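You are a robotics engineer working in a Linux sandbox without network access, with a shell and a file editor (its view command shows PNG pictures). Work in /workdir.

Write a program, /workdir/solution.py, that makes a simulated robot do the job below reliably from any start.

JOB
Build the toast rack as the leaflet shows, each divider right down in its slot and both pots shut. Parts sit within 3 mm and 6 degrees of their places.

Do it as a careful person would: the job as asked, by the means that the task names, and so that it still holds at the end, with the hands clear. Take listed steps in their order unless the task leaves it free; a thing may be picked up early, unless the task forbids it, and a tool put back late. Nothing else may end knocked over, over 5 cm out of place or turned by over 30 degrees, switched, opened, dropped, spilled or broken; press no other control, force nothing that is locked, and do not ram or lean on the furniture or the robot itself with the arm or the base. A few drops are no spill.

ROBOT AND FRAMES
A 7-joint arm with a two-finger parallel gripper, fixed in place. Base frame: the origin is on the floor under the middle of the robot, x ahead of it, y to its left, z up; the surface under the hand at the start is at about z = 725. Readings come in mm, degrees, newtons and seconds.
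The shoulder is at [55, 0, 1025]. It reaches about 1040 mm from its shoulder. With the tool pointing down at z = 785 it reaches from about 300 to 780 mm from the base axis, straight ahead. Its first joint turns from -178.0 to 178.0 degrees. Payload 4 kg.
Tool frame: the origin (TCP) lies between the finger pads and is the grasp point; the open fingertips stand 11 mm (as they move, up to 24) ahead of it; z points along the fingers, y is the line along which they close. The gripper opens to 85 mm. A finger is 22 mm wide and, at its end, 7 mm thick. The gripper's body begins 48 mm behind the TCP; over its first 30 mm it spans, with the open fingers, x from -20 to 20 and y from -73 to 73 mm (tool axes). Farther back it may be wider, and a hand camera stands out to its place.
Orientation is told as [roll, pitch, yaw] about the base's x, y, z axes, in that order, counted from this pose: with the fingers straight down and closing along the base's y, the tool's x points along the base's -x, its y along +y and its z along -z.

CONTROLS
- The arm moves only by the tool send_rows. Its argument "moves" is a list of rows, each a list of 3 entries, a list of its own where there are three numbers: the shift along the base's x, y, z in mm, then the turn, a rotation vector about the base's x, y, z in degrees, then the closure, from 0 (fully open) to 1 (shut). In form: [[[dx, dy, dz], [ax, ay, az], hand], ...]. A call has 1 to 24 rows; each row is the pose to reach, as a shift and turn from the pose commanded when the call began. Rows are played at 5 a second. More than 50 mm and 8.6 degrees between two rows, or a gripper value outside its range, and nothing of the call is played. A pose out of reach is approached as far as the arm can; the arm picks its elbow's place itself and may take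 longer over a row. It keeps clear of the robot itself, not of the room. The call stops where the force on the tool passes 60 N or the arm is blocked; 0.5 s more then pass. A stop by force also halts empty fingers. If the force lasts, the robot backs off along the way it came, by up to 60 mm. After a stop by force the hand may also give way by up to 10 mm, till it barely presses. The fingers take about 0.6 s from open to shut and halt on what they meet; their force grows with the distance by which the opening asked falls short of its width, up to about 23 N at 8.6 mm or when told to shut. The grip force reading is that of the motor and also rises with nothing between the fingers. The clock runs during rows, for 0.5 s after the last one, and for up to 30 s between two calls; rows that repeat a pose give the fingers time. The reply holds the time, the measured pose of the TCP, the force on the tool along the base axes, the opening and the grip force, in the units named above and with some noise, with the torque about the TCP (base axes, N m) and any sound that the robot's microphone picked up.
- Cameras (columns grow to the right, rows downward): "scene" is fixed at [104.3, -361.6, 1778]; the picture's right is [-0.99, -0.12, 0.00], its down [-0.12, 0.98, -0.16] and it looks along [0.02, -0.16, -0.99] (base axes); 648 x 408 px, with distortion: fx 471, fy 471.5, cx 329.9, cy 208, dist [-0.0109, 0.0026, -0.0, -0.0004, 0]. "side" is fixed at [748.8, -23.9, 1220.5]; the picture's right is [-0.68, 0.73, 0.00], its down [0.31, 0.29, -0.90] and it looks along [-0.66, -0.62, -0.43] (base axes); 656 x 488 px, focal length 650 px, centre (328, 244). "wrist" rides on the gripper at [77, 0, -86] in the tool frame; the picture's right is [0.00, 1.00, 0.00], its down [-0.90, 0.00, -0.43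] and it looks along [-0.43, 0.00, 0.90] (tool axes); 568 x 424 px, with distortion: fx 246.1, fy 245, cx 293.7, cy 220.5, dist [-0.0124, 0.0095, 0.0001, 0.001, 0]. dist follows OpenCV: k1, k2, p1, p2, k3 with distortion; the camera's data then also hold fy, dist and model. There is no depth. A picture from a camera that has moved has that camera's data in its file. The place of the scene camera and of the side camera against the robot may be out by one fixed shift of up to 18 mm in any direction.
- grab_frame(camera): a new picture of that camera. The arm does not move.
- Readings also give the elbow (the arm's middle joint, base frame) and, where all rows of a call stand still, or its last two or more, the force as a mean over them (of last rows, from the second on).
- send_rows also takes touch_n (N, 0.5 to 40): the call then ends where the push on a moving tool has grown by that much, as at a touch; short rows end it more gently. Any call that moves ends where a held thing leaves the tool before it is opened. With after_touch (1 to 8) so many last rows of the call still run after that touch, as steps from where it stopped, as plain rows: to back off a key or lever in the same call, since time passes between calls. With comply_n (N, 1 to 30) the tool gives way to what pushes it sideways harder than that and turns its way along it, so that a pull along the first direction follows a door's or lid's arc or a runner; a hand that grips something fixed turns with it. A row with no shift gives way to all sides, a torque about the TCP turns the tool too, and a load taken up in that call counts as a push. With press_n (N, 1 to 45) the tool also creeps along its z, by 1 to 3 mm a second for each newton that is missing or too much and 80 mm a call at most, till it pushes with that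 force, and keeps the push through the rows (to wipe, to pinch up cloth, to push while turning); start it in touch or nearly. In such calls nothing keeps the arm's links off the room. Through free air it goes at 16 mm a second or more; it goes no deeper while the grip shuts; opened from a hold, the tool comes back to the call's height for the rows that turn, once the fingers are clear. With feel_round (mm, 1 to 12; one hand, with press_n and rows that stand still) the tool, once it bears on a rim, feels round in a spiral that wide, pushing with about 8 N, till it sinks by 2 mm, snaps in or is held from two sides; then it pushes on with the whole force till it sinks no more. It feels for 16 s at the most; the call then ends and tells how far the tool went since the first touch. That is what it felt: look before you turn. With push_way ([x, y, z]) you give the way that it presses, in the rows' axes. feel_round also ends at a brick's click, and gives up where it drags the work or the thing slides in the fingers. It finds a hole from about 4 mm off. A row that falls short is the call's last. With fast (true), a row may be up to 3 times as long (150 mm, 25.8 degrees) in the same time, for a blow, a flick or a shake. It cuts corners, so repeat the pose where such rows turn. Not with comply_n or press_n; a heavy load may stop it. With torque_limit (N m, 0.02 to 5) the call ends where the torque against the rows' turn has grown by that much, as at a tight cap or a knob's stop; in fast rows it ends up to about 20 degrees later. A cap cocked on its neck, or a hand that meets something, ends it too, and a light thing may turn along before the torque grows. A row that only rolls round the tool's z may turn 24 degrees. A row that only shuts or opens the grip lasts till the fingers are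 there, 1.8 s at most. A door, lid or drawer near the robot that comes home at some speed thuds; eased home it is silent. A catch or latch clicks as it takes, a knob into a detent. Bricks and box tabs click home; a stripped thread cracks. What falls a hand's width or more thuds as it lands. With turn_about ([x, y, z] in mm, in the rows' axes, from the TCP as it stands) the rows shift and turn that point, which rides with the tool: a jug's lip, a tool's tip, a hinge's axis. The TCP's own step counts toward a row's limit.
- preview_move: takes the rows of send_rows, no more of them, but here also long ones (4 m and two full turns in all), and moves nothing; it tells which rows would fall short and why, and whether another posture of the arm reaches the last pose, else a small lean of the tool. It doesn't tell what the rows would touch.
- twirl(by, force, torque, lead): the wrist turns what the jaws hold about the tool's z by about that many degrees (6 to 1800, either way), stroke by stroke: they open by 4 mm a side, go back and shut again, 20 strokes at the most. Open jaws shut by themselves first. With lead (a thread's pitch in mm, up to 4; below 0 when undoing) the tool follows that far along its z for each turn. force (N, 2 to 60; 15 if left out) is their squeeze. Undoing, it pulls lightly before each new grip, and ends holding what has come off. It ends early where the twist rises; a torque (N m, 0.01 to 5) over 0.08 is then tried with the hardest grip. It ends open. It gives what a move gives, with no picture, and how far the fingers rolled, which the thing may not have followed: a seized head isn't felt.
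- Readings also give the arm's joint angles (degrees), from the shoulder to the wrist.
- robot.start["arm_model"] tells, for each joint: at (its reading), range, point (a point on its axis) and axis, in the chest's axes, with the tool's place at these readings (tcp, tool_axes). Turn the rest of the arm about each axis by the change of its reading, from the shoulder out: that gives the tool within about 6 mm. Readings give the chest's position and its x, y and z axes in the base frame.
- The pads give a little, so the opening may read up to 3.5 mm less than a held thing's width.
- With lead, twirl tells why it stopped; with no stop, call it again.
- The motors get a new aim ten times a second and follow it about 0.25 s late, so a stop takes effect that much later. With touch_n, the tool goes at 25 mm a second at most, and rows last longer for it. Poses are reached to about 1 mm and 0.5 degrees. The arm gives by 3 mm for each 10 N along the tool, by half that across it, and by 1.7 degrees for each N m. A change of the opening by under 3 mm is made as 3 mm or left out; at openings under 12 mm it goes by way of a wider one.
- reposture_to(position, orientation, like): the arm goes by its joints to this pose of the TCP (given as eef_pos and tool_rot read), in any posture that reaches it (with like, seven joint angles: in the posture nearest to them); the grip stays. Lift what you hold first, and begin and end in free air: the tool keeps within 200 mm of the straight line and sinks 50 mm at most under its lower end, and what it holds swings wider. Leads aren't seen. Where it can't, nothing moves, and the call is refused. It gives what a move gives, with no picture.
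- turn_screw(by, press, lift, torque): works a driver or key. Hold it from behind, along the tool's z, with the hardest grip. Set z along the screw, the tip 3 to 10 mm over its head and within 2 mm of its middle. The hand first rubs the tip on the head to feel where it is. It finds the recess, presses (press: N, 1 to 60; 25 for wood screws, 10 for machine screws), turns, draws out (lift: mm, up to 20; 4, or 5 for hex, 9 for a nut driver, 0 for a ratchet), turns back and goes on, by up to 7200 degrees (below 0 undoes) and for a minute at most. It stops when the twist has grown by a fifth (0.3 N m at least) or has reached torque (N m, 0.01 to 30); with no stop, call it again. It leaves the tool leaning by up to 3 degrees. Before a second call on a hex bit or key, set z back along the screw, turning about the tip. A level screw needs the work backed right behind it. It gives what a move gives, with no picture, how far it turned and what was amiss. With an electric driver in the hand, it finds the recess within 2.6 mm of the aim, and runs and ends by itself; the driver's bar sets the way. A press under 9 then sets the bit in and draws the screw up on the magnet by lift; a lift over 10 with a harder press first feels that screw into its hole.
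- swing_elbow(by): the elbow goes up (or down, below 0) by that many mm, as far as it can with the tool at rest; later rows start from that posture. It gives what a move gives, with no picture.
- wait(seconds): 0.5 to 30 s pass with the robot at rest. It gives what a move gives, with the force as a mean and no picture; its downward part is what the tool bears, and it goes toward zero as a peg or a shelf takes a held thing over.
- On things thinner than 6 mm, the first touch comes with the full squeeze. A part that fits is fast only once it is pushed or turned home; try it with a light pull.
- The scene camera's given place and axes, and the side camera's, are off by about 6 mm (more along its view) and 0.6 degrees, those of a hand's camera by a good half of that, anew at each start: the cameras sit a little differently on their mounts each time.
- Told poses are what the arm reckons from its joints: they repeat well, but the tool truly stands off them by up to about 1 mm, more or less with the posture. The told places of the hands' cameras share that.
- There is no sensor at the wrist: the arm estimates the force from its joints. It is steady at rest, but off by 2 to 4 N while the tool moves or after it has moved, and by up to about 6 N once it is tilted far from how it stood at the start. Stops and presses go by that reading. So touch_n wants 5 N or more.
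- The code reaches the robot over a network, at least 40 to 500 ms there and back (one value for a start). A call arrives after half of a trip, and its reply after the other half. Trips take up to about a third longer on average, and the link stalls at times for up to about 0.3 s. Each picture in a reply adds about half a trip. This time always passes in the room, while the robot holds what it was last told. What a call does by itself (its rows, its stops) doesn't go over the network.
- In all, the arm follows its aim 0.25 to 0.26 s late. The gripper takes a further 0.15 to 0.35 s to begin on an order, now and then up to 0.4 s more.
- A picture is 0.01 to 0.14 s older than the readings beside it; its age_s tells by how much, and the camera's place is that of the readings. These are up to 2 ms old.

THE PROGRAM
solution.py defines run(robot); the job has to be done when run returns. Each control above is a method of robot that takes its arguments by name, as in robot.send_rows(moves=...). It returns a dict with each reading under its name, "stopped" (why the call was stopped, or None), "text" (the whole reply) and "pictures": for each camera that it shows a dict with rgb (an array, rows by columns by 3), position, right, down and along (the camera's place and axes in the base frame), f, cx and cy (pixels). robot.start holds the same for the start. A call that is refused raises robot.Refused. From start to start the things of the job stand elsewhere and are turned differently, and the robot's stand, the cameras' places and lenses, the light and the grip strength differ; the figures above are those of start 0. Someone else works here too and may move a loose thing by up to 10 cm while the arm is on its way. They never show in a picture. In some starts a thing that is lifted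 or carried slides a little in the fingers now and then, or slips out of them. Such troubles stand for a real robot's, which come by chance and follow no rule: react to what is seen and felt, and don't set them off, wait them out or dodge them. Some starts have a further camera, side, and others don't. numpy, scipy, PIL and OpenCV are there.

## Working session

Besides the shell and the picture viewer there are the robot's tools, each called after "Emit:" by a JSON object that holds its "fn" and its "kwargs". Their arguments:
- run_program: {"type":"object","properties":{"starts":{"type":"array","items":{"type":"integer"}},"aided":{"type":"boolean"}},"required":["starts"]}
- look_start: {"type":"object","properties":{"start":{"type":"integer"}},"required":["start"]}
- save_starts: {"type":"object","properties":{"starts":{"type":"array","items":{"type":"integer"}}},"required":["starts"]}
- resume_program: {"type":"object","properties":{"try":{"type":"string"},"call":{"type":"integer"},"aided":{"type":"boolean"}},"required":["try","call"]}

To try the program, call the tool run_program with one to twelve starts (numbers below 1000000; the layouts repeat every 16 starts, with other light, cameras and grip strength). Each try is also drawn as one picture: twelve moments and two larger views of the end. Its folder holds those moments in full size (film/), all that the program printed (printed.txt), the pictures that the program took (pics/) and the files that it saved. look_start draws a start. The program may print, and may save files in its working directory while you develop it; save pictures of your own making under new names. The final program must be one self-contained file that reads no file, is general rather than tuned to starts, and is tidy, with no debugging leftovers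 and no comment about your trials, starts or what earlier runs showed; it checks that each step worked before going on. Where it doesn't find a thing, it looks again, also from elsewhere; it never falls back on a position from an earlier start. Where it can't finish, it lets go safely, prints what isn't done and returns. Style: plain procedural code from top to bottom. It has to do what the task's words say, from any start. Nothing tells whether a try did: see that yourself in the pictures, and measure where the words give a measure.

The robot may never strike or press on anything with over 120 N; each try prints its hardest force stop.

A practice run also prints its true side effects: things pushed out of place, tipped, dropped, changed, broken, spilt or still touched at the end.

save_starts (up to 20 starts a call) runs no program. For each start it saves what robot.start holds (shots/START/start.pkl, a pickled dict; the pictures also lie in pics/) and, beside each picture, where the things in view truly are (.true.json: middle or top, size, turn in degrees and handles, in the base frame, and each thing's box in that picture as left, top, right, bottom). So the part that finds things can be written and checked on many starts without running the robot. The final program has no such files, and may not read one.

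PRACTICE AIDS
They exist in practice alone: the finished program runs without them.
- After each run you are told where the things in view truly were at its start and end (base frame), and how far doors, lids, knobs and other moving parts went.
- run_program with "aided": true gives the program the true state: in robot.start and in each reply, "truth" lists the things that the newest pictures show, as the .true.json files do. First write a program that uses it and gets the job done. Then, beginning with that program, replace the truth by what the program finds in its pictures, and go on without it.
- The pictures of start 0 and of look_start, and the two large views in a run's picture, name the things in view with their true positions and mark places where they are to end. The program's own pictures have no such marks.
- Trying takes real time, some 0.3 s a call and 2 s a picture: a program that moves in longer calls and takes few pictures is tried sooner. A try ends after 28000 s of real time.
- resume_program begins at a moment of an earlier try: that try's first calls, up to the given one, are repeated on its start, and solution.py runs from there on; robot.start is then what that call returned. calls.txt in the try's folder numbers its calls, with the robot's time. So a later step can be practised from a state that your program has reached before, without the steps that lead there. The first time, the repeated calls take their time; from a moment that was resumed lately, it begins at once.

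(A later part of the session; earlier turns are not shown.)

```bash
cd /workdir/dev && wc -l src/*.py && cat src/10_shapes.py src/15_state.py src/20_vision.py
```

```text
  170 src/10_shapes.py
  140 src/15_state.py
  224 src/20_vision.py
  220 src/25_search.py
   61 src/27_map.py
  133 src/30_motion.py
  134 src/40_looking.py
  170 src/50_planning.py
  206 src/60_handling.py
   59 src/70_run.py
 1517 total
"""Build the toast rack, guided by the wrist camera.

Every thing is found by fitting its shape to the edges in the pictures. Each part is picked,
measured again in the fingers, lowered into its place under a touch guard and then checked.
A part that has slipped, fallen or been moved is searched for and, if need be, set down and
taken anew. Lengths are mm, angles degrees, poses 4 x 4 matrices in the robot's base frame.
"""
import functools

import cv2
import numpy as np
from numpy.linalg import inv, norm
from scipy import ndimage
from scipy.spatial.transform import Rotation


# ---------------------------------------------------------------- poses

def shift(x, y, z):
    pose = np.eye(4)
    pose[:3, 3] = x, y, z
    return pose


def turn(x, y, z):
    pose = np.eye(4)
    pose[:3, :3] = cv2.Rodrigues(np.radians(np.array([x, y, z], float)))[0]
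    return pose


def apply(pose, points):
    return points @ pose[:3, :3].T + pose[:3, 3]


def raised(pose, height):
    return shift(0, 0, height) @ pose


def unit(vectors):
    return vectors / np.maximum(norm(vectors, axis=-1, keepdims=True), 1e-9)


def dot(a, b):
    return (a * b).sum(-1)


def angle(a, b):
    return np.degrees(np.arccos(np.clip(dot(unit(a), unit(b)), -1, 1)))


def turn_between(start, end):
    """The rotation vector, in base axes, that takes one pose's axes to the other's."""
    return Rotation.from_matrix(end[:3, :3] @ start[:3, :3].T).as_rotvec(degrees=True)


def swing(a, b):
    """The shortest turn from direction a to direction b, as a rotation vector."""
    return unit(np.cross(a, b)) * angle(a, b)


UP = np.array([0.0, 0.0, 1.0])
FINGERS_DOWN = turn(0, 180, 0)


# ---------------------------------------------------------------- shapes

def prism(outline, bottom, top):
    """Rings of corners of an outline in x and y, drawn out along z."""
    outline = np.array(outline, float)
    middle = np.tile(outline.mean(0), (len(outline), 1))
    return np.array([np.c_[ring, np.full(len(ring), z)] for ring, z in
                     ((middle, bottom), (outline, bottom), (outline, top), (middle, top))])


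def block(x0, x1, y0, y1, z0, z1):
    return prism([(x0, y0), (x1, y0), (x1, y1), (x0, y1)], z0, z1)


def lathe(profile, sides=32):
    """Rings of corners of a profile of (radius, z), spun round z."""
    a = np.arange(sides) * 2 * np.pi / sides
    return np.array([np.c_[r * np.cos(a), r * np.sin(a), np.full(sides, z)] for r, z in profile])


def triangles_of(rings):
    a, d = rings[:-1], rings[1:]
    b, c = np.roll(a, -1, 1), np.roll(d, -1, 1)
    faces = np.concatenate([np.stack([a, b, c], 2), np.stack([a, c, d], 2)]).reshape(-1, 3, 3)
    return faces[norm(np.cross(faces[:, 1] - faces[:, 0], faces[:, 2] - faces[:, 0]), axis=1) > 1e-6]


def edges_of(rings, step):
    """Samples along the edges: place, direction and the normals of the two faces that meet."""
    a, d = rings[:-1], rings[1:]
    b, c = np.roll(a, -1, 1), np.roll(d, -1, 1)
    normals = unit(np.cross(c - a, d - b))
    round_rings = np.stack([d[:-1], c[:-1], normals[:-1], normals[1:]], 2).reshape(-1, 4, 3)
    across_rings = np.stack([a, d, np.roll(normals, 1, 1), normals], 2).reshape(-1, 4, 3)
    samples = []
    for start, end, one, other in np.concatenate([round_rings, across_rings]):
        length = norm(end - start)
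        if length > 0.5 and one @ other < 0.999:
            count = max(1, round(length / step))
            samples += [(start + (end - start) * (k + 0.5) / count, (end - start) / length, one, other)
                        for k in range(count)]
    return np.array(samples)


def shape(bodies, step, holes=()):
    """Triangles, edge samples and scattered skin points of some bodies, with the rims of holes."""
    faces = np.concatenate([triangles_of(rings) for rings in bodies])
    edges = np.concatenate([edges_of(rings, step) for rings in bodies])
    rims = np.concatenate([edges[:0]] + [edges_of(rings[::-1], step) for rings in holes])
    rims = rims[rims[:, 2, 2] < -0.9]
    rims[:, 2] = UP
    spans = np.cross(faces[:, 1] - faces[:, 0], faces[:, 2] - faces[:, 0])
    areas = norm(spans, axis=1) / 2
    dice = np.random.default_rng(0)
    picks = dice.choice(len(faces), int(areas.sum() / 2), p=areas / areas.sum())
    skin = (faces[picks] * dice.dirichlet([1, 1, 1], len(picks))[:, :, None]).sum(1)
    corners = faces.reshape(-1, 3)
    middle = (corners.min(0) + corners.max(0)) / 2
    return dict(faces=faces, edges=np.concatenate([edges, rims]),
                is_hole=np.arange(len(edges) + len(rims)) >= len(edges),
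                skin=skin, normals=unit(spans)[picks],
                middle=middle, radius=norm(corners - middle, axis=1).max())


def slot_hole(x, y, top):
    return block(x - 3.4, x + 3.4, y - 22.3, y + 22.3, top - SLOT_DEPTH, top - 1.2)


def divider_shape(height, ring=False, bevel=0.8):
    """A slice of toast standing on its tenon, x across its faces and y along its width."""
    half = [(26, SLOT_DEPTH), (26, height - 21.5), (28.3, height - 17.7), (29, height - 13.5), (28.2, height - 9),
            (26.2, height - 5), (22.8, height - 2.5), (12, height - 0.8)]
    outline = np.array(half + [(0, height)] + [(-y, z) for y, z in half[::-1]])
    middle = np.array([0, (height + SLOT_DEPTH) / 2])
    face = outline - bevel * (outline - middle) / [27, height - middle[1]]
    bodies = [np.concatenate([prism(face, -3, 3)[:2], prism(outline, bevel - 3, 3 - bevel)[1:3], prism(face, -3, 3)[2:]]),
              block(-22, 22, 0, SLOT_DEPTH + bevel, -2.9, 2.9)]
    if ring:
        tube = [(17 + 3 * np.cos(a), 3 * np.sin(a)) for a in np.radians(range(0, 361, 30))]
        bodies.append(lathe(tube, 24) + [0, height + 16.5, 0])
    return shape([rings[..., [2, 0, 1]] for rings in bodies], 3)


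def board_shape(slots):
    arc = np.radians([0, 30, 60, 90])
    quarter = np.c_[94 + 16 * np.cos(arc), 134 + 16 * np.sin(arc)]
    half = np.concatenate([quarter, quarter[::-1] * [-1, 1]])
    bodies = [prism(np.concatenate([half, -half]), 0, 8), block(-95, 95, 30, 110, 8, HOLDER_TOP)]
    return shape(bodies, 8, [slot_hole(x, HOLDER_ROW, HOLDER_TOP) for x in slots])


SLOT_DEPTH, WELL_DEPTH, PLUG_DEPTH = 11.5, 9.0, 6.5
BASE_TOP, SLOT_ROW, WELL_ROW = 20.0, 36.5, -42.2
HOLDER_TOP, HOLDER_ROW = 23.0, 70.0
POT_HEIGHT = 36.0
TABLE = 725.0
HOLDER_SLOTS = {'pink': (-72, -24, 24, 72), 'purple': (-48, 0, 48)}

BASE = shape([block(-95, 95, -77.5, 77.5, 0, BASE_TOP)], 5,
             [slot_hole(x, SLOT_ROW, BASE_TOP) for x in range(-75, 76, 25)]
             + [lathe([(0, 11), (24, 11), (24, 18.8), (0, 18.8)]) + [x, WELL_ROW, 0] for x in (-45, 45)])
POT = shape([lathe([(0, 0), (22.7, 0), (22.7, POT_HEIGHT), (20, POT_HEIGHT), (20, 3), (0, 3)])], 4)
LID = shape([lathe([(0, 0), (19.5, 0), (19.5, PLUG_DEPTH), (23.5, PLUG_DEPTH), (23.5, 7.8),
                    (7.9, 13), (7.9, 22), (5, 24.8), (0, 24.8)])], 4)


# ---------------------------------------------------------------- the hand and its grasps

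SHOULDER = np.array([55.0, 0.0, 1025.0])
FULL_OPENING = 85.3
CAMERA = np.array([77.0, 0.0, -86.0])
UPPER_ARM, FOREARM, WRIST_TO_TCP = 421.0, 314.0, 309.5
WRIST_BOXES = [(-38, 38, -43, 43, -150, -76), (38, 100, -15, 15, -118, -78), (-68, -35, -15, 15, -120, -80),
               (-47, 88, -47, 47, -172, -146), (-47, 47, -47, 47, -360, -140)]


def fingertip(opening):
    """How far the fingertips stand ahead of the TCP."""
    return np.sqrt(56.7 ** 2 - (opening / 2 - 5.5) ** 2) - 32


def gripper_boxes(opening):
    """Pads, links, knuckles and palm in the tool frame, as x, y and z ranges."""
    y, tip = opening / 2, fingertip(opening)
    finger = [(-11, 11, y, y + 7.5, tip - 38, tip), (-13.5, 13.5, y + 3, y + 16, tip - 45, tip - 18),
              (-19.5, 19.5, y - 4, y + 33, -90, tip - 40), (-8, 8, y, 64, -90, tip - 55)]
    other = [(x0, x1, -y1, -y0, z0, z1) for x0, x1, y0, y1, z0, z1 in finger]
    return finger + other + [(-20, 20, -y, y, -90, -49)]


@functools.lru_cache
def hand_points(opening):
    """Points over the surface of hand and wrist, and the room that each needs below it."""
    points, room = [], []
    for box, need in zip(gripper_boxes(opening) + WRIST_BOXES, (0, 2, 3, 3) * 2 + (3,) + (8,) * 5):
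        low, high = np.array(box[::2]), np.array(box[1::2])
        grid = np.array(np.meshgrid(*[np.linspace(a, b, int((b - a) / (5 + need / 2)) + 2)
                                      for a, b in zip(low, high)])).reshape(3, -1).T
        points.append(grid[((grid == low) | (grid == high)).any(1)])
        room.append(np.full(len(points[-1]), need))
    return np.concatenate(points), np.concatenate(room)


def pinch(frame, lean, depth, width, cost):
    """A grasp at a frame's origin on a part. It closes along the frame's y, leans about that
    line, and its lowest corner reaches some depth below the origin."""
    slide = 11 * np.clip(lean / 35, -1, 1)
    sink = depth - (11 - abs(slide)) * abs(np.sin(np.radians(lean)))
    tool = frame @ shift(0, 0, -sink) @ turn(0, lean, 0) @ shift(-slide, 0, fingertip(width)) @ FINGERS_DOWN
    return dict(in_hand=inv(tool), width=width, cost=cost)


def either_way(*angles):
    return sorted({sign * a for a in angles for sign in (1, -1)})


def divider_grasps(height):
    """By the edges at the crown or the flanks, with a pad's corner where it lies flat, or by the faces."""
    crown, flat = shift(0, 0, height - 14), turn(0, 90, 0)
    grasps = [pinch(crown @ turn(0, a, 0), 0, depth, 57.4, cost) for depth, cost in ((18, 0), (12, 0.5))
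              for a in either_way(0, 8, 16, 24, 35, 45, 60, 75, 90)]
    grasps += [pinch(shift(0, 0, 22) @ turn(0, a, 0), 0, 10, 52, 1) for a in either_way(90, 110, 130, 155, 180)]
    for frame, way in ((flat, -1), (inv(flat), 1)):
        grasps += [pinch(shift(0, 0, height - 34) @ frame, way * a, 2.2, 52, 1.5) for a in either_way(0, 20)]
        grasps += [pinch(shift(0, 0, height - 29) @ frame, way * a, 2.2, 52, 1.5) for a in (35, 45, 55)]
        grasps += [pinch(crown @ frame, way * a, 2.2, 57.4, 3) for a in (-20, 0, 20, 35, 45, 55)]
        grasps += [pinch(shift(0, 0, 18) @ frame, way * a, 2.2, 52, 4) for a in either_way(0, 20, 35)]
        if height < 75:
            grasps += [pinch(shift(0, 0, height / 2) @ frame @ turn(0, 0, 90), a, 2.2, height, 4) for a in either_way(0, 25)]
    for a in either_way(0, 20, 45, 65, 90, 115, 135, 180):
        rim = 1 / max(abs(np.cos(np.radians(a))) / (height / 2), abs(np.sin(np.radians(a))) / 27)
        grasps.append(pinch(shift(0, 0, height / 2) @ turn(a, 0, 0) @ turn(0, 0, 90) @ shift(0, 0, rim - 12), 0, 9, 6, 4))
    for grasp in grasps:
        sight = unit(apply(inv(grasp['in_hand']), CAMERA))
        grasp['cost'] += 4 * max(0, 1 - abs(sight[0]) / 0.33)   # seen edge-on, a slide would not show
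    return grasps


def pot_grasps():
    return ([pinch(shift(0, 0, 28) @ turn(0, a, 0), 0, 15 - abs(a) / 15, 46, 0)
             for a in either_way(0, 10, 20, 30, 45, 60, 90)]
            + [pinch(shift(0, 0, 12) @ turn(0, a, 0), 0, 11, 46, 0.5) for a in either_way(120, 135, 150, 180)])


def lid_grasps():
    """By the knob, or across the rim where the lid lies upside down."""
    return ([pinch(shift(0, 0, 18), a, 4.6, 16, 0) for a in either_way(0, 10, 20, 30, 45)]
            + [pinch(shift(0, 0, 7) @ turn(0, a, 0), 0, 7, 47, 2) for a in either_way(*range(60, 181, 15))])


# ---------------------------------------------------------------- the job

FURNITURE = ['base', 'pink board', 'purple board']
DIVIDERS = [('handle', 'brass', 89.5, 0),
            ('left tall divider', 'walnut', 86.5, -25), ('right tall divider', 'walnut', 86.5, 25),
            ('left medium divider', 'cherry', 71.5, -50), ('right medium divider', 'cherry', 71.5, 50),
            ('left low divider', 'maple', 56.5, -75), ('right low divider', 'maple', 56.5, 75)]
POTS = [('yellow', -45), ('red', 45)]
PARTS = [name for name, *_ in DIVIDERS] + [f'{colour} {kind}' for kind in ('pot', 'lid') for colour, _ in POTS]

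arm = {}        # the robot, the tool's pose, the opening, the closure asked and the part held
rig = {}        # the camera's mount and colour cast, the table's height and what clutters it
things = {}     # name: shape, colour, pose (None while it is not known) and how to handle it


def station(support, seat, depth, topple=np.eye(4)):
    """A place to put a part: its pose on a support, how deep it sinks in, and how it then topples."""
    return dict(support=support, seat=seat, depth=depth, topple=topple)


def place_of(stop):
    return things[stop['support']]['pose'] @ stop['seat']


def holder_stations():
    return [station(f'{colour} board', shift(x, HOLDER_ROW, HOLDER_TOP - SLOT_DEPTH), SLOT_DEPTH)
            for colour, slots in HOLDER_SLOTS.items() for x in slots]


def seat_of(part, pose, distance=2.2, degrees=4.5):
    """The station, its own or a holder's slot, in which a part at some pose sits."""
    for stop in [part['goal']] + ([] if part['round'] else holder_stations()):
        if things[stop['support']]['pose'] is not None and alike(part, pose, place_of(stop), distance, degrees):
            return stop
    return None


def set_out_things():
    """The things of the job, with each part's place as the leaflet shows it. A part's rests are
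    pairs of tilts about its y: how it may be let go on a flat spot, and how it then lies."""
    def add(name, colour, form, **more):
        things[name] = dict(name=name, colour=colour, shape=form, pose=None, done=False, drags=[], missed_at=None, **more)

    things.clear()
    add('base', 'marble', BASE, top=BASE_TOP)
    for colour, slots in HOLDER_SLOTS.items():
        add(f'{colour} board', colour, board_shape(slots), top=8)
    for name, colour, height, x in DIVIDERS:
        add(name, colour, divider_shape(height, ring=name == 'handle'), round=False, sheen=0.55,
            grasps=divider_grasps(height), rests=[(90, 90), (55, 90), (125, 90)],
            goal=station('base', shift(x, SLOT_ROW, BASE_TOP - SLOT_DEPTH), SLOT_DEPTH))
    for colour, x in POTS:
        add(f'{colour} pot', colour, POT, round=True, grasps=pot_grasps(), rests=[(0, 0), (25, 0), (90, 90)],
            goal=station('base', shift(x, WELL_ROW, BASE_TOP - WELL_DEPTH), WELL_DEPTH))
        add(f'{colour} lid', colour, LID, round=True, grasps=lid_grasps(), rests=[(0, 0), (45, 0), (65, 0)],
            goal=station(f'{colour} pot', shift(0, 0, POT_HEIGHT - PLUG_DEPTH), PLUG_DEPTH))
# ---------------------------------------------------------------- pictures

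# Hue and saturation range in the plane of ln(R/G) and ln(G/B), and the range of ln(brightness)
# against the picture's general level.
COLOURS = {
    'marble': (0, 0.0, 0.02, -0.9, 2.0), 'mat': (-100, 0.0, 0.1, -1.2, -0.4),
    'pink': (6, 0.17, 0.33, -2.0, 1.0), 'purple': (-72, 0.18, 0.32, -2.0, 1.0),
    'brass': (66, 0.55, 1.6, -1.5, 1.0), 'walnut': (30, 0.24, 0.46, -1.8, -0.5),
    'cherry': (33, 0.56, 1.0, -1.4, 0.4), 'maple': (52, 0.28, 0.46, -0.9, 1.0),
    'yellow': (79, 0.55, 1.5, -1.2, 1.0), 'red': (6, 0.55, 1.5, -1.7, 0.6),
    'table': (56, 0.28, 0.46, -0.9, 0.6),
}
TRUE_TINTS = {'marble': (0, 0), 'pink': (0.2, 0.02), 'purple': (0.075, -0.22)}


def make_view(picture, tool, opening):
    rgb = cv2.GaussianBlur(picture['rgb'].astype(np.float32), (0, 0), 0.6)
    logs = np.log(rgb + 6)
    light = np.log(rgb.mean(2) + 6)
    gripper = np.concatenate([triangles_of(block(*box)) for box in gripper_boxes(opening) + WRIST_BOXES[:1]])
    return dict(picture=picture, rgb=rgb, tint=logs[..., :2] - logs[..., 1:], tool=tool,
                light=light - np.percentile(light[:len(light) * 3 // 5], 70),
                gripper=apply(tool, gripper), likeness={})


def likeness(view, colour):
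    """For each pixel, from 0 to 1, how well it suits a colour, and suits it better than the others."""
    if not view['likeness']:
        a, b = (np.moveaxis(view['tint'], 2, 0) - rig['cast'][:, None, None]).astype(np.float32)
        misfits = {}
        for name, (hue, pale, rich, dark, bright) in COLOURS.items():
            cos, sin = np.float32([np.cos(np.radians(hue)), np.sin(np.radians(hue))])
            along, across = a * cos + b * sin, b * cos - a * sin
            misfits[name] = ((across / (0.045 + 0.11 * np.clip(along, 0, rich))) ** 2
                             + ((along - np.clip(along, pale, rich)) / (0.045 + 0.15 * pale)) ** 2
                             + ((view['light'] - np.clip(view['light'], dark, bright)) / 0.2) ** 2)
        least = np.min(list(misfits.values()), 0)
        view['likeness'] = {name: np.exp(0.4 * least - 0.8 * misfit) for name, misfit in misfits.items()}
    return view['likeness'][colour]


def eye_of(view):
    return (view['tool'] @ rig['mount'])[:3, 3]


def project(view, points):
    """Pixel places of points; those behind the camera land far outside the picture."""
    picture = view['picture']
    x, y, z = np.moveaxis(apply(inv(view['tool'] @ rig['mount']), points), -1, 0)
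    z = np.maximum(z, 0.4 * np.hypot(x, y) + 1e-6)
    x, y = x / z, y / z
    k1, k2, p1, p2, k3 = picture.get('dist', np.zeros(5))
    r = x * x + y * y
    radial = 1 + np.clip(r * (k1 + r * (k2 + r * k3)), -0.2, 0.2)
    u = x * radial + 2 * p1 * x * y + p2 * (r + 2 * x * x)
    v = y * radial + 2 * p2 * x * y + p1 * (r + 2 * y * y)
    return np.stack([picture['f'] * u + picture['cx'], picture.get('fy', picture['f']) * v + picture['cy']], -1)


def in_picture(view, pixels, border=4):
    rows, columns = view['light'].shape
    return ((pixels > border) & (pixels < [columns - 1 - border, rows - 1 - border])).all(-1)


def sample(image, pixels, outside=0.0):
    """The image's values at a two-dimensional array of pixel places."""
    return cv2.remap(image, pixels.astype(np.float32), None, cv2.INTER_LINEAR, borderValue=outside)


def hidden(points, eye, faces):
    """Which points have one of the triangles between them and the eye."""
    a, b, c = np.moveaxis(faces - eye, 1, 0)
    walls = np.stack([np.cross(b, a), np.cross(c, b), np.cross(a, c)])
    volume = dot(a, walls[1])
    front = volume > 0
    shares = walls[:, front] @ (points - eye).T
    return ((shares > 0).all(0) & (shares.sum(0) > volume[front, None])).any(0)


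def middle_of(thing, pose):
    return apply(pose, thing['shape']['middle'])


def pose_in(view, thing):
    """Where a thing is in a view; one that is held rides with the tool."""
    return view['tool'] @ thing['in_hand'] if thing is arm['held'] else thing['pose']


def blockers(view, thing, pose):
    """The triangles of the gripper and of the known things that may hide a thing."""
    eye, faces = eye_of(view), [view['gripper']]
    ray = middle_of(thing, pose) - eye
    for other in things.values():
        if other is not thing and pose_in(view, other) is not None:
            other_ray = middle_of(other, pose_in(view, other)) - eye
            spread = thing['shape']['radius'] / norm(ray) + other['shape']['radius'] / norm(other_ray)
            if np.radians(angle(ray, other_ray)) < 1.1 * spread:
                faces.append(apply(pose_in(view, other), other['shape']['faces']))
    return np.concatenate(faces)


# ---------------------------------------------------------------- fitting shapes to edges

def visible_edges(view, thing, pose, screen):
    """The thing's edge samples in sight: their places, the way each moves outward in the picture (in
    pixels per mm), their pixels and outward normals there, their foreshortened lengths, how much of
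    their colour a glancing view may wash out, and which lie on the outline."""
    form, eye = thing['shape'], eye_of(view)
    points = apply(pose, form['edges'][:, 0])
    along, one, other = np.moveaxis(form['edges'][:, 1:] @ pose[:3, :3].T, 1, 0)
    rays = unit(points - eye)
    one_faces, other_faces = -dot(rays, one), -dot(rays, other)
    outline = ((one_faces > 0) != (other_faces > 0)) | form['is_hole']
    crease = (np.minimum(one_faces, other_faces) > 0.15) & (dot(one, other) < 0.8)
    pixels, outward = project(view, points), np.cross(rays, along)
    lengths = norm(outward, axis=1)
    keep = (outline | crease) & in_picture(view, pixels) & (lengths > 0.1)
    outward = unit(outward * dot(outward, np.where(form['is_hole'][:, None], other, one + other))[:, None])
    probes = points + np.where(form['is_hole'][:, None], 1.5 * one, 0.5 * (one + other))
    keep[keep] = ~hidden(probes[keep], eye, np.concatenate([screen, apply(pose, form['faces'])]))
    points, along, outward, pixels = points[keep], along[keep], outward[keep], pixels[keep]
    normals = unit(project(view, points + 0.1 * along) - pixels)[:, ::-1] * [1, -1]
    gain = dot(project(view, points + 0.1 * outward) - pixels, normals)[:, None] / 0.1
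    sheen = np.clip(1 - np.maximum(one_faces, other_faces) / 0.5, 0.1, thing.get('sheen', 0.1))
    return points, outward * abs(gain), pixels, normals * np.sign(gain), lengths[keep], sheen[keep], outline[keep]


def match_edges(view, thing, pose, screen, reach):
    """Look along each edge sample's normal, up to reach pixels, for the edge in the picture."""
    points, pulls, pixels, normals, lengths, sheen, outline = visible_edges(view, thing, pose, screen)
    if not len(points):
        return points, pulls, lengths, lengths, lengths, outline
    steps = np.arange(-reach - 2, reach + 2.1, 0.5)
    line = pixels[:, None] + normals[:, None] * steps[:, None]
    beside = normals[:, None, ::-1] * [1, -1]
    colours = sum(sample(view['rgb'], line + k * beside) for k in (-1, 0, 1)) / 3
    suits = sample(likeness(view, thing['colour']), line)
    contrast = norm(colours[:, 5:-3] - colours[:, 3:-5], axis=2) / (colours[:, 4:-4].mean(2) + 25)
    sharp = norm(colours[:, 2:] - colours[:, :-2], axis=2)
    before, here, after = sharp[:, 2:-4], sharp[:, 3:-3], sharp[:, 4:-2]
    inside, outside = np.maximum(suits[:, :-8], suits[:, 1:-7]), suits[:, 8:]
    merit = (here >= np.maximum(before, after)) * contrast / (contrast + 0.12) * np.where(
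        outline[:, None], (sheen[:, None] + (1 - sheen[:, None]) * inside) * (1 - 0.5 * outside), 0.1 + 0.6 * np.sqrt(inside * outside))
    steps = steps[4:-4]
    best = (np.arange(len(points)), np.argmax(merit * np.exp(-(steps / (reach + 1)) ** 2), axis=1))
    bend = np.maximum(2 * here - before - after, 1e-6)[best]
    offsets = steps[best[1]] + np.clip((after - before)[best] / bend / 4, -0.25, 0.25)
    return points, pulls, offsets, merit[best], lengths, outline


def edge_equations(view, thing, pose, screen, reach):
    """Weighted rows that tie a small shift and turn of the thing to the offsets of its edges."""
    points, pulls, offsets, merit, lengths, outline = match_edges(view, thing, pose, screen, reach)
    weights = np.sqrt(merit * lengths * (outline | (reach <= 4)) / (1 + (offsets / (0.4 * reach)) ** 2))
    return points, pulls * weights[:, None], offsets * weights


def motion_rows(points, pulls, frame):
    """How the offsets change with a shift and a turn of the points, in a frame's axes."""
    return np.c_[pulls @ frame[:3, :3], np.radians(np.cross(points - frame[:3, 3], pulls)) @ frame[:3, :3]]


def fit(thing, pose, views, slack, frame=None, reaches=(8, 6, 4, 3, 2, 1.5)):
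    """Move a pose onto the edges in the views. Slack is how far it may be out, as three shifts
    and three turns in the frame's axes (by default the thing's own, about its middle)."""
    frame = pose @ shift(*thing['shape']['middle']) if frame is None else frame
    screens = [blockers(view, thing, pose) for view in views]
    start, change, stiffness = inv(frame) @ pose, np.zeros(6), 1 / np.array(slack, float) ** 2
    for reach in reaches:
        points, pulls, offsets = map(np.concatenate, zip(*[
            edge_equations(view, thing, pose, screen, reach) for view, screen in zip(views, screens)]))
        rows = motion_rows(points, pulls, frame @ shift(*change[:3]))
        trust = 2 / reach
        change += np.linalg.solve(trust * rows.T @ rows + np.diag(stiffness),
                                  trust * rows.T @ offsets - stiffness * change)
        pose = frame @ shift(*change[:3]) @ turn(*change[3:]) @ start
    return pose


def support(thing, pose, views):
    """How well the views bear a pose out: the share of its outline that shows as an edge of the
    right colour, and a score over all its edges for choosing between poses."""
    _, _, offsets, merit, lengths, outline = map(np.concatenate, zip(*[
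        match_edges(view, thing, pose, blockers(view, thing, pose), 1.5) for view in views]))
    found = np.minimum(merit / 0.3, 1) * np.exp(-offsets ** 2 / 2)
    share = found @ (lengths * outline) / (lengths @ outline + 3)
    return share, (found - np.where(outline, 0.45, 0.3)) @ lengths


def best_fit(thing, guesses, views, slack, **options):
    """Fit each guess and return the best pose with its share of outline found."""
    poses = [fit(thing, guess, views, slack, **options) for guess in guesses]
    shares, scores = zip(*[support(thing, pose, views) for pose in poses])
    return poses[np.argmax(scores)], shares[np.argmax(scores)]


def calibrate(thing, views):
    """Find the camera's true mount and the table's height from views of a thing that stands flat."""
    stiffness = 1 / np.array([20, 20, 10, 0.02, 0.02, 20, 4, 4, 4, 0.6, 0.6, 0.6]) ** 2
    start, mount, change = thing['pose'], rig['mount'], np.zeros(12)
    for reach in (10, 8, 6, 4, 3, 2, 1.5, 1.5):
        rows, offsets = [], []
        for view in views:
            screen = blockers(view, thing, thing['pose'])
            points, pulls, offset = edge_equations(view, thing, thing['pose'], screen, reach)
            rows.append(np.c_[motion_rows(points, pulls, thing['pose']),
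                              -motion_rows(points, pulls, view['tool'] @ rig['mount'])])
            offsets.append(offset)
        rows, offsets = np.concatenate(rows), np.concatenate(offsets)
        change += np.linalg.solve(rows.T @ rows + np.diag(stiffness), rows.T @ offsets - stiffness * change)
        thing['pose'] = start @ shift(*change[:3]) @ turn(0, 0, change[5])
        rig['mount'] = mount @ shift(*change[6:9]) @ turn(*change[9:])
    rig['table'] = thing['pose'][2, 3]
    log('calibration', change, rig['table'])  #DBG


def balance_colours(thing, views):
    """Take the camera's colour cast from the top of the base or of a board."""
    top = apply(thing['pose'], lattice((0, -20), 50, [thing['top']], 5)[0])
    tints = [sample(view['tint'], project(view, top))[sample(covered(view, []), project(view, top), 1) == 0]
             for view in views]
    rig['cast'] = np.median(np.concatenate(tints), 0) - TRUE_TINTS[thing['colour']]
    for view in views:
        view['likeness'] = {}
```

```bash
cd /workdir/dev && cat src/25_search.py src/27_map.py src/30_motion.py
```

```text
# ---------------------------------------------------------------- searching

LOOSE = (6, 6, 6, 15, 15, 15)       # slack of a part that may lie any way
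FLAT = (8, 8, 0.3, 0.02, 0.02, 5)   # slack of a thing that stands flat on the table
RESTING = (6, 6, 0.5, 0.1, 0.1, 10)  # slack of a part that rests on a flat surface
STILL = (1.5, 1.5, 0.8, 1, 1, 1)    # slack of a part that has been measured before
SEATED = (0.4, 0.4, 0.2, 0.4, 0.5, 0.4)  # slack of a part that sits in a slot, a well or a pot
STANDING = (2, 2, 0.4, 0.1, 0.1, 0.7)    # slack of furniture that has been measured before
ROUND_LIES = [(0, 0)] + [(a, 25) for a in (0, 120, 240)] + [(a, b) for a in (0, 90, 180, 270) for b in (90, 140)]
FAINT, SEEN, SURE = 0.3, 0.45, 0.65  # shares of a thing's outline that show in the pictures


def silhouette(view, faces):
    mask = np.zeros(view['light'].shape, np.uint8)
    for corners in project(view, faces):
        cv2.fillConvexPoly(mask, corners.round().astype(np.int32), 1)
    return mask


def covered(view, others):
    """The pixels taken up by the gripper and by some known things."""
    faces = [view['gripper']] + [apply(pose_in(view, other), other['shape']['faces']) for other in others]
    return cv2.dilate(silhouette(view, np.concatenate(faces)), np.ones((3, 3)))


def off_table(view):
    """The pixels that look past the table's edge."""
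    picture, camera = view['picture'], view['tool'] @ rig['mount']
    v, u = np.indices(view['light'].shape)
    rays = np.dstack([u - picture['cx'], v - picture['cy'], np.full(u.shape, picture['f'])]) @ camera[:3, :3].T
    lengths = (rig['table'] - camera[2, 3]) / np.minimum(rays[..., 2:], -1)
    return 1 - height_at(rig['table top'], camera[:3, 3] + lengths * rays)


def lattice(middle, half_size, heights, step):
    """Points on a square grid round a place, at some heights, as an array over z, y and x."""
    ticks = np.arange(-half_size, half_size + 0.1, step)
    z, y, x = np.meshgrid(heights, middle[1] + ticks, middle[0] + ticks, indexing='ij')
    return np.stack([x, y, z], -1).astype(np.float32)


def gather(points, views, images, masks):
    """The mean of the images where they show some points in space, and how many of them do."""
    total, count = 0, 0
    for view, image, mask in zip(views, images, masks):
        pixels = project(view, points.reshape(-1, points.shape[-2], 3))
        shown = 1 - sample(mask, pixels, 1).astype(np.float32)
        total, count = total + shown * sample(image.astype(np.float32), pixels), count + shown
    return (total / np.maximum(count, 1)).reshape(points.shape[:-1]), count.reshape(points.shape[:-1])


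def peaks(values, spacing, count):
    """Indices of the highest local maxima."""
    places = np.argwhere((values == ndimage.maximum_filter(values, spacing)) & (values >= 0.4 * values.max()))
    return [tuple(place) for place in places[np.argsort(-values[tuple(places.T)])[:count]]]


def find_flat(thing, views, span):
    """Find the base or a board, within some span of the middle of the work area: a bright
    rectangle of its colour that lies flat on the table."""
    points = lattice(rig['middle'], span + 200, [rig['table'] + thing['top']], 5)[0]
    images = [likeness(view, thing['colour']) * np.clip(1 + view['light'] / 0.5, 0, 1) for view in views]
    suits = gather(points, views, images, [covered(view, []) for view in views])[0]
    half = thing['shape']['faces'].max((0, 1))[:2]
    window, yaws, scores = lattice((0, 0), 210, [0], 5)[0], np.arange(0, 180, 4), []
    for yaw in yaws:
        beyond = (abs(apply(turn(0, 0, -yaw), window))[..., :2] - half).max(-1)
        inside, band = beyond < 0, (beyond > 0) & (beyond < 20)
        scores.append(cv2.filter2D(suits, -1, inside / inside.sum() - band / band.sum()))
    within = norm(points[..., :2] - rig['middle'][:2], axis=-1) < span
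    guesses = [shift(*points[place][:2], rig['table']) @ turn(0, 0, yaws[np.argmax(scores, 0)[place]] + flip)
               for place in peaks(np.max(scores, 0) * within, 15, 4) for flip in (0, 180)]
    pose, share = best_fit(thing, guesses, views, FLAT, reaches=(12, 10, 8, 6, 4, 3, 2))
    log('flat', thing['name'], pose[:3, 3], share, len(guesses))  #DBG
    return pose if share > FAINT else None


def rough_poses(thing, points, suits):
    """Poses that lay the thing's skin, but not its surroundings, in a volume of its colour."""
    form, dice = thing['shape'], np.random.default_rng(0)
    edges = form['edges'][dice.choice(len(form['edges']), 60)]
    probes = np.concatenate([form['skin'][:30], edges[:30, 0] - 2 * unit(edges[:30, 2] + edges[:30, 3]),
                             edges[:, 0] + 5 * unit(edges[:, 2] + edges[:, 3])]) - form['middle']
    weights = np.r_[np.full(60, 1.0), np.full(60, -0.6)] / 60
    origin, cell = points[0, 0, 0], points[0, 0, 1, 0] - points[0, 0, 0, 0]

    def score(places, turns):
        cells = ((probes @ turns.as_matrix().transpose(0, 2, 1) + places[:, None] - origin) / cell + 0.5).astype(int)
        z, y, x = np.moveaxis(np.clip(cells[..., ::-1], 0, np.array(suits.shape) - 1), -1, 0)
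        return suits[z, y, x] @ weights

    chance = (suits.astype(float) ** 3).ravel() + 1e-9
    places = points.reshape(-1, 3)[dice.choice(chance.size, 5000, p=chance / chance.sum())]
    turns = Rotation.random(5000, random_state=dice)
    best = np.argsort(-score(places, turns))[:40]
    for size in np.geomspace(1, 0.15, 10):
        parents = np.repeat(best, 30)
        steps = dice.normal(size=(len(parents), 6)) * size * (np.arange(len(parents)) % 30 > 0)[:, None]
        places, turns = places[parents] + 6 * steps[:, :3], Rotation.from_rotvec(0.25 * steps[:, 3:]) * turns[parents]
        scores = score(places, turns)
        best = scores.reshape(-1, 30).argmax(1) + 30 * np.arange(40)
    poses = []
    for k in best[np.argsort(-scores[best])]:
        pose = shift(*places[k]) @ turn(*turns[k].as_rotvec(degrees=True)) @ shift(*-form['middle'])
        if not any(alike(thing, pose, other, 8, 20) for other in poses):
            poses.append(pose)
    return poses[:4]


def misplacement(part, pose, other):
    """The distance and the angle between two poses of a part, its symmetry set aside."""
    tilt = angle(pose[:3, 2], other[:3, 2])
    spin = 0 if part['round'] else 90 - abs(90 - angle(pose[:3, 0], other[:3, 0]))
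    return norm(middle_of(part, pose) - middle_of(part, other)), max(tilt, spin)


def alike(part, pose, other, distance, degrees):
    apart, turned = misplacement(part, pose, other)
    return apart < distance and turned < degrees


def evidence(view, part):
    """Where a view shows a part's colour: with its highlights filled in, and without the bare table."""
    suits = likeness(view, part['colour'])
    if part['round']:
        return np.maximum(suits, ndimage.binary_fill_holes(suits > 0.5))
    table = likeness(view, 'table') * (1 - covered(view, known(FURNITURE)))
    level = cv2.blur(table * view['light'], (91, 91)) / (cv2.blur(table, (91, 91)) + 1e-3)
    return suits * (1 - table * np.clip(1.6 - (view['light'] - level) / 0.14, 0, 1))


def known(names):
    return [things[name] for name in names if things[name]['pose'] is not None]


def lying(names):
    return [thing for thing in known(names) if thing is not arm['held']]


def nearest_views(point, views, count):
    """The closest of the views that show a point clear of the fingers."""
    showing = [view for view in views if in_picture(view, project(view, point), 15)
               and not hidden(point[None], eye_of(view), view['gripper'])[0]]
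    return sorted(showing, key=lambda view: norm(eye_of(view) - point))[:count]


def laid_down(part, pose, ground):
    """The nearest pose with a round part standing on, or a divider lying flat on, what is below its middle."""
    middle = middle_of(part, pose)
    axis = pose[:3, 2] if part['round'] else pose[:3, 0] * np.sign(pose[2, 0])
    pose = shift(*middle) @ turn(*swing(axis, UP)) @ shift(*-middle) @ pose
    return raised(pose, height_at(ground, middle) - apply(pose, part['shape']['faces'])[..., 2].min())


def settle(part, guesses, views):
    """The best pose near some guesses, which may have the part the wrong way round, and its share.
    Lying flat and sitting in a station are likelier than other poses; sinking in and floating are absurd."""
    middle = shift(*part['shape']['middle'])
    pose = best_fit(part, guesses, views, LOOSE)[0] @ middle
    if part['round']:
        others = [pose @ turn(180, 0, 0)] + [shift(*pose[:3, 3]) @ turn(0, 0, heading) @ turn(0, tilt, 0)
                                             for heading, tilt in ROUND_LIES]
    else:
        others = [pose @ turn(spin, 0, 0) for spin in (90, 180, 270)]
    poses = [fit(part, guess @ inv(middle), views, LOOSE) for guess in [pose] + others]
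    ground = height_map(known(FURNITURE), rig['table'], 1)
    best = poses[2] if part['round'] else max(poses, key=lambda pose: support(part, pose, views)[1])
    poses.append(fit(part, laid_down(part, best, ground), views, RESTING, shift(*middle_of(part, best))))
    likely = [0.08 * (part['round'] and pose[2, 2] > 0.8) for pose in poses]
    likely[-1] += 0.1
    stop = seat_of(part, poses[0], 15, 25)
    if stop:
        poses.append(fit(part, place_of(stop), views, SEATED, reaches=(4, 3, 2, 1.5)))
        likely.append(0.35)
    shares, scores = np.array([support(part, pose, views) for pose in poses]).T
    skins = [apply(pose, part['shape']['skin']) for pose in poses]
    props = height_map([other for other in lying(things) if other is not part], rig['table'], 5)
    sunk = np.array([-clearance(skin, ground) for skin in skins])
    absurd = (sunk > SLOT_DEPTH + 3) | np.array([clearance(skin, props) > 15 for skin in skins])
    best = np.argmax(scores + abs(scores).max() * (likely - 0.1 * (sunk > 4) - absurd))
    return levelled(poses[best]) if part['round'] else poses[best], shares[best] * (1 - absurd[best])


def levelled(pose):
    """The same pose of a round part, spun so that its y lies level."""
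    return pose @ turn(0, 0, np.degrees(np.arctan2(pose[2, 1], pose[2, 0])))


def in_slots(part, views):
    """Try a divider in each free slot of the holders and in its own. Returns pose and share."""
    finds = []
    for pose in [place_of(stop) for stop in holder_stations() + [part['goal']]]:
        close = nearest_views(middle_of(part, pose), views, 4)
        if close and not any(norm(other['pose'][:3, 3] - pose[:3, 3]) < 10 for other in lying(PARTS) if other is not part):
            finds.append((pose, support(part, fit(part, pose, close, STILL, reaches=(5, 4, 3, 2, 1.5)), close)[0]))
    return max(finds, key=lambda find: find[1], default=(None, 0))


def anywhere(part, views):
    """Search the work area for a part, however it lies. Returns poses and shares, the likeliest first."""
    others = [other for other in known(PARTS) if other is not part]
    masks = [covered(view, others) | off_table(view) for view in views]
    images = [np.log(evidence(view, part) + 0.05) for view in views]
    ground = height_map(known(FURNITURE), np.where(rig['clutter'] > 0, np.inf, rig['table']), 1)
    astray = cv2.distanceTransform(1 - work_area(), cv2.DIST_L2, 3) * MAP_CELL

    def volume(points):
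        suits, count = gather(points, views, images, masks)
        return np.exp(suits) * np.minimum(count / 2, 1) ** 2 * (points[..., 2] > height_at(ground, points) - 2)

    points = lattice(rig['middle'], 520, rig['table'] + np.arange(3, 80, 7), 7)
    chance = ndimage.gaussian_filter(volume(points), 1.3, mode='constant') / (1 + height_at(astray, points) / 100)
    finds = []
    for place in peaks(chance, 9, 4):
        close = nearest_views(points[place], views, 5)
        if len(close) > 1:
            near = lattice(points[place], part['shape']['radius'] + 35, rig['table'] + np.arange(-4, 140, 2), 2)
            finds.append(settle(part, rough_poses(part, near, volume(near)), close))
            log('   search', part['name'], points[place], middle_of(part, finds[-1][0]), finds[-1][0][:3, 2], finds[-1][1])  #DBG
    return sorted(finds, key=lambda find: min(height_at(astray, middle_of(part, find[0])) / 250, 0.25) - find[1])
# ---------------------------------------------------------------- what stands in the way

MAP_CELL, MAP_SIZE = 2.0, 1100


def map_cells(points):
    cells = np.clip(points[..., :2] / MAP_CELL + MAP_SIZE / 2, 0, MAP_SIZE - 1).astype(int)
    return cells[..., 1], cells[..., 0]


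def height_at(heights, points):
    return heights[map_cells(points)]


def clearance(points, heights, room=0):
    """How far some points could sink before one of them is nearer than its room to what is below."""
    return (points[:, 2] - room - height_at(heights, points)).min()


def height_map(some_things, floor, spread=3):
    """The height of the highest surface over each cell, widened over some cells."""
    heights = np.array(np.broadcast_to(floor, (MAP_SIZE, MAP_SIZE)), np.float32)
    for thing in some_things:
        points = apply(thing['pose'], np.concatenate([thing['shape']['skin'], thing['shape']['edges'][:, 0]]))
        np.maximum.at(heights, map_cells(points), points[:, 2].astype(np.float32))
    return cv2.dilate(cv2.morphologyEx(heights, cv2.MORPH_CLOSE, np.ones((3, 3))), np.ones((spread, spread)))


def obstacles(spread, but=None):
    """The height map of all that lies on the table, but for one thing."""
    return height_map([thing for thing in lying(things) if thing is not but], rig['table'] + rig['clutter'], spread)


def work_area():
    """The cells under and between the base and the boards."""
    rims = np.concatenate([apply(thing['pose'], thing['shape']['edges'][:, 0]) for thing in known(FURNITURE)])
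    hull = cv2.convexHull(np.column_stack(map_cells(rims)[::-1]).astype(np.int32))
    return cv2.fillConvexPoly(np.zeros((MAP_SIZE, MAP_SIZE), np.uint8), hull, 1)


def map_table(views):
    """The cells of the table top, and the height to allow on it for whatever is neither wood, mat nor dark
    floor. Such things are taken to be as high as a beaker, and large ones to rise like the leaning leaflet."""
    cell = 3 * MAP_CELL
    points = lattice((0, 0), MAP_CELL * MAP_SIZE / 2, [rig['table']], cell)[0]
    masks = [covered(view, known(things)) for view in views]
    wood, count = gather(points, views, [likeness(view, 'table') for view in views], masks)
    mat = gather(points, views, [likeness(view, 'mat') for view in views], masks)[0]
    ours = height_at(height_map(known(things), work_area(), 15), points) > 0
    patches = ndimage.label(ndimage.binary_opening(wood > 0.5, iterations=2) | ours)[0]
    top = np.isin(patches, patches[ours]) & (patches > 0) & ~ours
    extent = cv2.fillConvexPoly(np.zeros(top.shape, np.uint8), cv2.convexHull(np.argwhere(top)[:, ::-1]), 1) > 0
    taken = ndimage.binary_opening(extent & ~ours & (count > 0) & (wood + mat < 0.4), iterations=2)
    bright = gather(points, views, [view['rgb'].mean(2) for view in views], masks)[0]
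    blots, number = ndimage.label(taken)
    taken &= (ndimage.mean(bright, blots, range(number + 1)) > 0.45 * np.median(bright[top]))[blots]
    taken = ndimage.binary_closing(taken, iterations=4) & ~ours
    depth = ndimage.distance_transform_edt(taken | ~extent) * cell
    heights = (taken * np.clip(1.75 * depth, 95, 280)).astype(np.float32)
    return [cv2.resize(chart, (MAP_SIZE, MAP_SIZE), interpolation=cv2.INTER_NEAREST)
            for chart in ((extent | ours).astype(np.uint8), heights)]
# ---------------------------------------------------------------- moving

def bearing_of(point):
    return np.degrees(np.arctan2(point[1] - SHOULDER[1], point[0] - SHOULDER[0]))


def attitude(pose):
    """The tool's lean about x and y, and its twist from the arm's bearing. The last joint is
    near the middle of its range at a twist of 180."""
    lean = swing(UP, -pose[:3, 2])
    plumb = turn(*-lean) @ pose @ FINGERS_DOWN
    twist = np.degrees(np.arctan2(plumb[1, 0], plumb[0, 0])) - bearing_of(pose[:3, 3])
    return np.array([lean[0], lean[1], twist % 360])


def posed(point, lean_x, lean_y, twist):
    return shift(*point) @ turn(lean_x, lean_y, 0) @ turn(0, 0, twist + bearing_of(point)) @ FINGERS_DOWN


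def wrist_of(pose):
    return pose[:3, 3] - WRIST_TO_TCP * pose[:3, 2] - SHOULDER


def in_reach(pose):
    """Whether the arm, with its elbow up, gets its wrist there and can bend it that far."""
    wrist = wrist_of(pose)
    span = norm(wrist)
    if span > 718 or np.hypot(*wrist[:2]) < 230:
        return False
    along = (span ** 2 + UPPER_ARM ** 2 - FOREARM ** 2) / (2 * span ** 2) * wrist
    elbow = along + np.sqrt(UPPER_ARM ** 2 - along @ along) * unit(UP - wrist[2] * wrist / span ** 2)
    return (wrist - elbow) @ pose[:3, 2] > FOREARM * np.cos(np.radians(110))


def take_reading(reply):
    axes = np.eye(4)
    axes[:3, :3] = Rotation.from_euler('xyz', reply['tool_rot'], degrees=True).as_matrix()
    arm.update(pose=shift(*reply['eef_pos']) @ axes @ FINGERS_DOWN, opening=reply['opening'])
    return reply


def rows_to(poses):
    """Rows for the arm; turns go on beyond half a circle rather than jump to the other side."""
    rows, last = [], np.zeros(3)
    for pose in poses:
        short = turn_between(arm['pose'], pose)
        last = min(short, short - 360 * unit(short), key=lambda way: norm(way - last))
        rows.append([(pose[:3, 3] - arm['pose'][:3, 3]).tolist(), last.tolist(), arm['closure']])
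    return rows


def follow(poses, step=35, **options):
    """Go through the poses on straight lines. False if the arm was stopped or fell short."""
    rows = [arm['pose']]
    for pose in poses:
        start = rows[-1]
        way, twist = pose[:3, 3] - start[:3, 3], turn_between(start, pose)
        count = int(max(norm(way) / step, norm(twist) / 7.5)) + 1
        for share in np.arange(1, count + 1) / count:
            rows.append(turn(*twist * share) @ start)
            rows[-1][:3, 3] = start[:3, 3] + way * share
    for first in range(1, len(rows), 23):
        some = rows[first:first + 23]
        reply = take_reading(arm['robot'].send_rows(moves=rows_to(some + some[-1:]), **options))
        missed = norm(arm['pose'][:3, 3] - some[-1][:3, 3]) > 5 or norm(turn_between(arm['pose'], some[-1])) > 3
        if reply['stopped'] or missed:
            log('   halt', reply['t'], str(reply['stopped'])[:60], np.array(reply['eef_pos']) - some[-1][:3, 3], reply['contact_force'], reply['joint angles'] if not reply['stopped'] else '')  #DBG
            return False
    return True


def feel_to(pose, step=4):
    """Go to a pose slowly. False if a touch ended the move."""
    return follow([pose], step, touch_n=7)


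def set_opening(opening):
    arm['closure'] = float(np.clip(1 - opening / FULL_OPENING, 0, 1))
    take_reading(arm['robot'].send_rows(moves=rows_to([arm['pose']] * 3)))


def route(start, end):
    """Poses that go straight up from the start, across above all that is in the way, and down to the end."""
    points = [hand_points(FULL_OPENING)[0], hand_points(round(arm['opening']))[0]]
    if arm['held']:
        points.append(apply(arm['held']['in_hand'], arm['held']['shape']['edges'][:, 0]))
    points, heights = np.concatenate(points), np.maximum(obstacles(21), rig['table'] + POT_HEIGHT + 8)
    first, last = (np.r_[pose[:3, 3], attitude(pose)] for pose in (start, end))
    count = int(max(norm((last - first)[:3]) / 25, norm((last - first)[3:]) / 6.5)) + 2
    poses = [posed(between[:3], *between[3:]) for between in np.linspace(first, last, count)]
    levels = np.array([pose[2, 3] + max(0, -clearance(apply(pose, points), heights, 15)) for pose in poses])
    levels = ndimage.maximum_filter1d(levels, 3)
    levels = np.minimum(np.maximum.accumulate(levels), np.maximum.accumulate(levels[::-1])[::-1])
    for pose, level in zip(poses, levels):
        pose[2, 3] = level
        wrist = wrist_of(pose)
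        pose[:2, 3] -= wrist[:2] * max(0, 1 - np.sqrt(max(722 ** 2 - wrist[2] ** 2, 1)) / np.hypot(*wrist[:2]))
    return poses[:1] + poses + poses[-1:] + [end]


def passable(end):
    """Ask the arm whether it can follow the route to a pose."""
    way = route(arm['pose'], end)
    way = [way[round(k)] for k in np.linspace(0, len(way) - 3, min(len(way) // 2, 20))] + [end]
    try:
        reply = arm['robot'].preview_move(moves=rows_to(way))
    except arm['robot'].Refused:
        return False
    if 'every row is in reach' not in reply['text']: log('   preview', attitude(arm['pose']), attitude(end), reply['text'][:200].replace('\n', ' '))  #DBG
    return 'every row is in reach' in reply['text']


def travel(end):
    """Take the hand to a pose over everything in the way; the last way down is under the touch guard."""
    poses = route(arm['pose'], end)
    if poses[-2][2, 3] - end[2, 3] < 5:
        return follow(poses)
    return follow(poses[:-1]) and follow([end], 20, touch_n=10)


def unwind():
    """Lift the hand and bring the arm back to its plain posture over the work area."""
    high = raised(arm['pose'], max(0, SHOULDER[2] - 30 - arm['pose'][2, 3]))
    follow([raised(arm['pose'], min(60, high[2, 3] - arm['pose'][2, 3])), route(high, high)[0]])
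    bearing = bearing_of(rig['middle'])
    home = posed(SHOULDER + apply(turn(0, 0, bearing), np.array([450, 0, 0])), 0, 0, 180)
    orientation = Rotation.from_matrix((home @ FINGERS_DOWN)[:3, :3]).as_euler('xyz', degrees=True)
    try:
        take_reading(arm['robot'].reposture_to(position=home[:3, 3].tolist(), orientation=orientation.tolist(),
                                               like=[float(bearing), 20, 0, 90, 0, 70, 0]))
    except arm['robot'].Refused:
        travel(home)
    log('   unwound', arm['pose'][:3, 3])  #DBG
```

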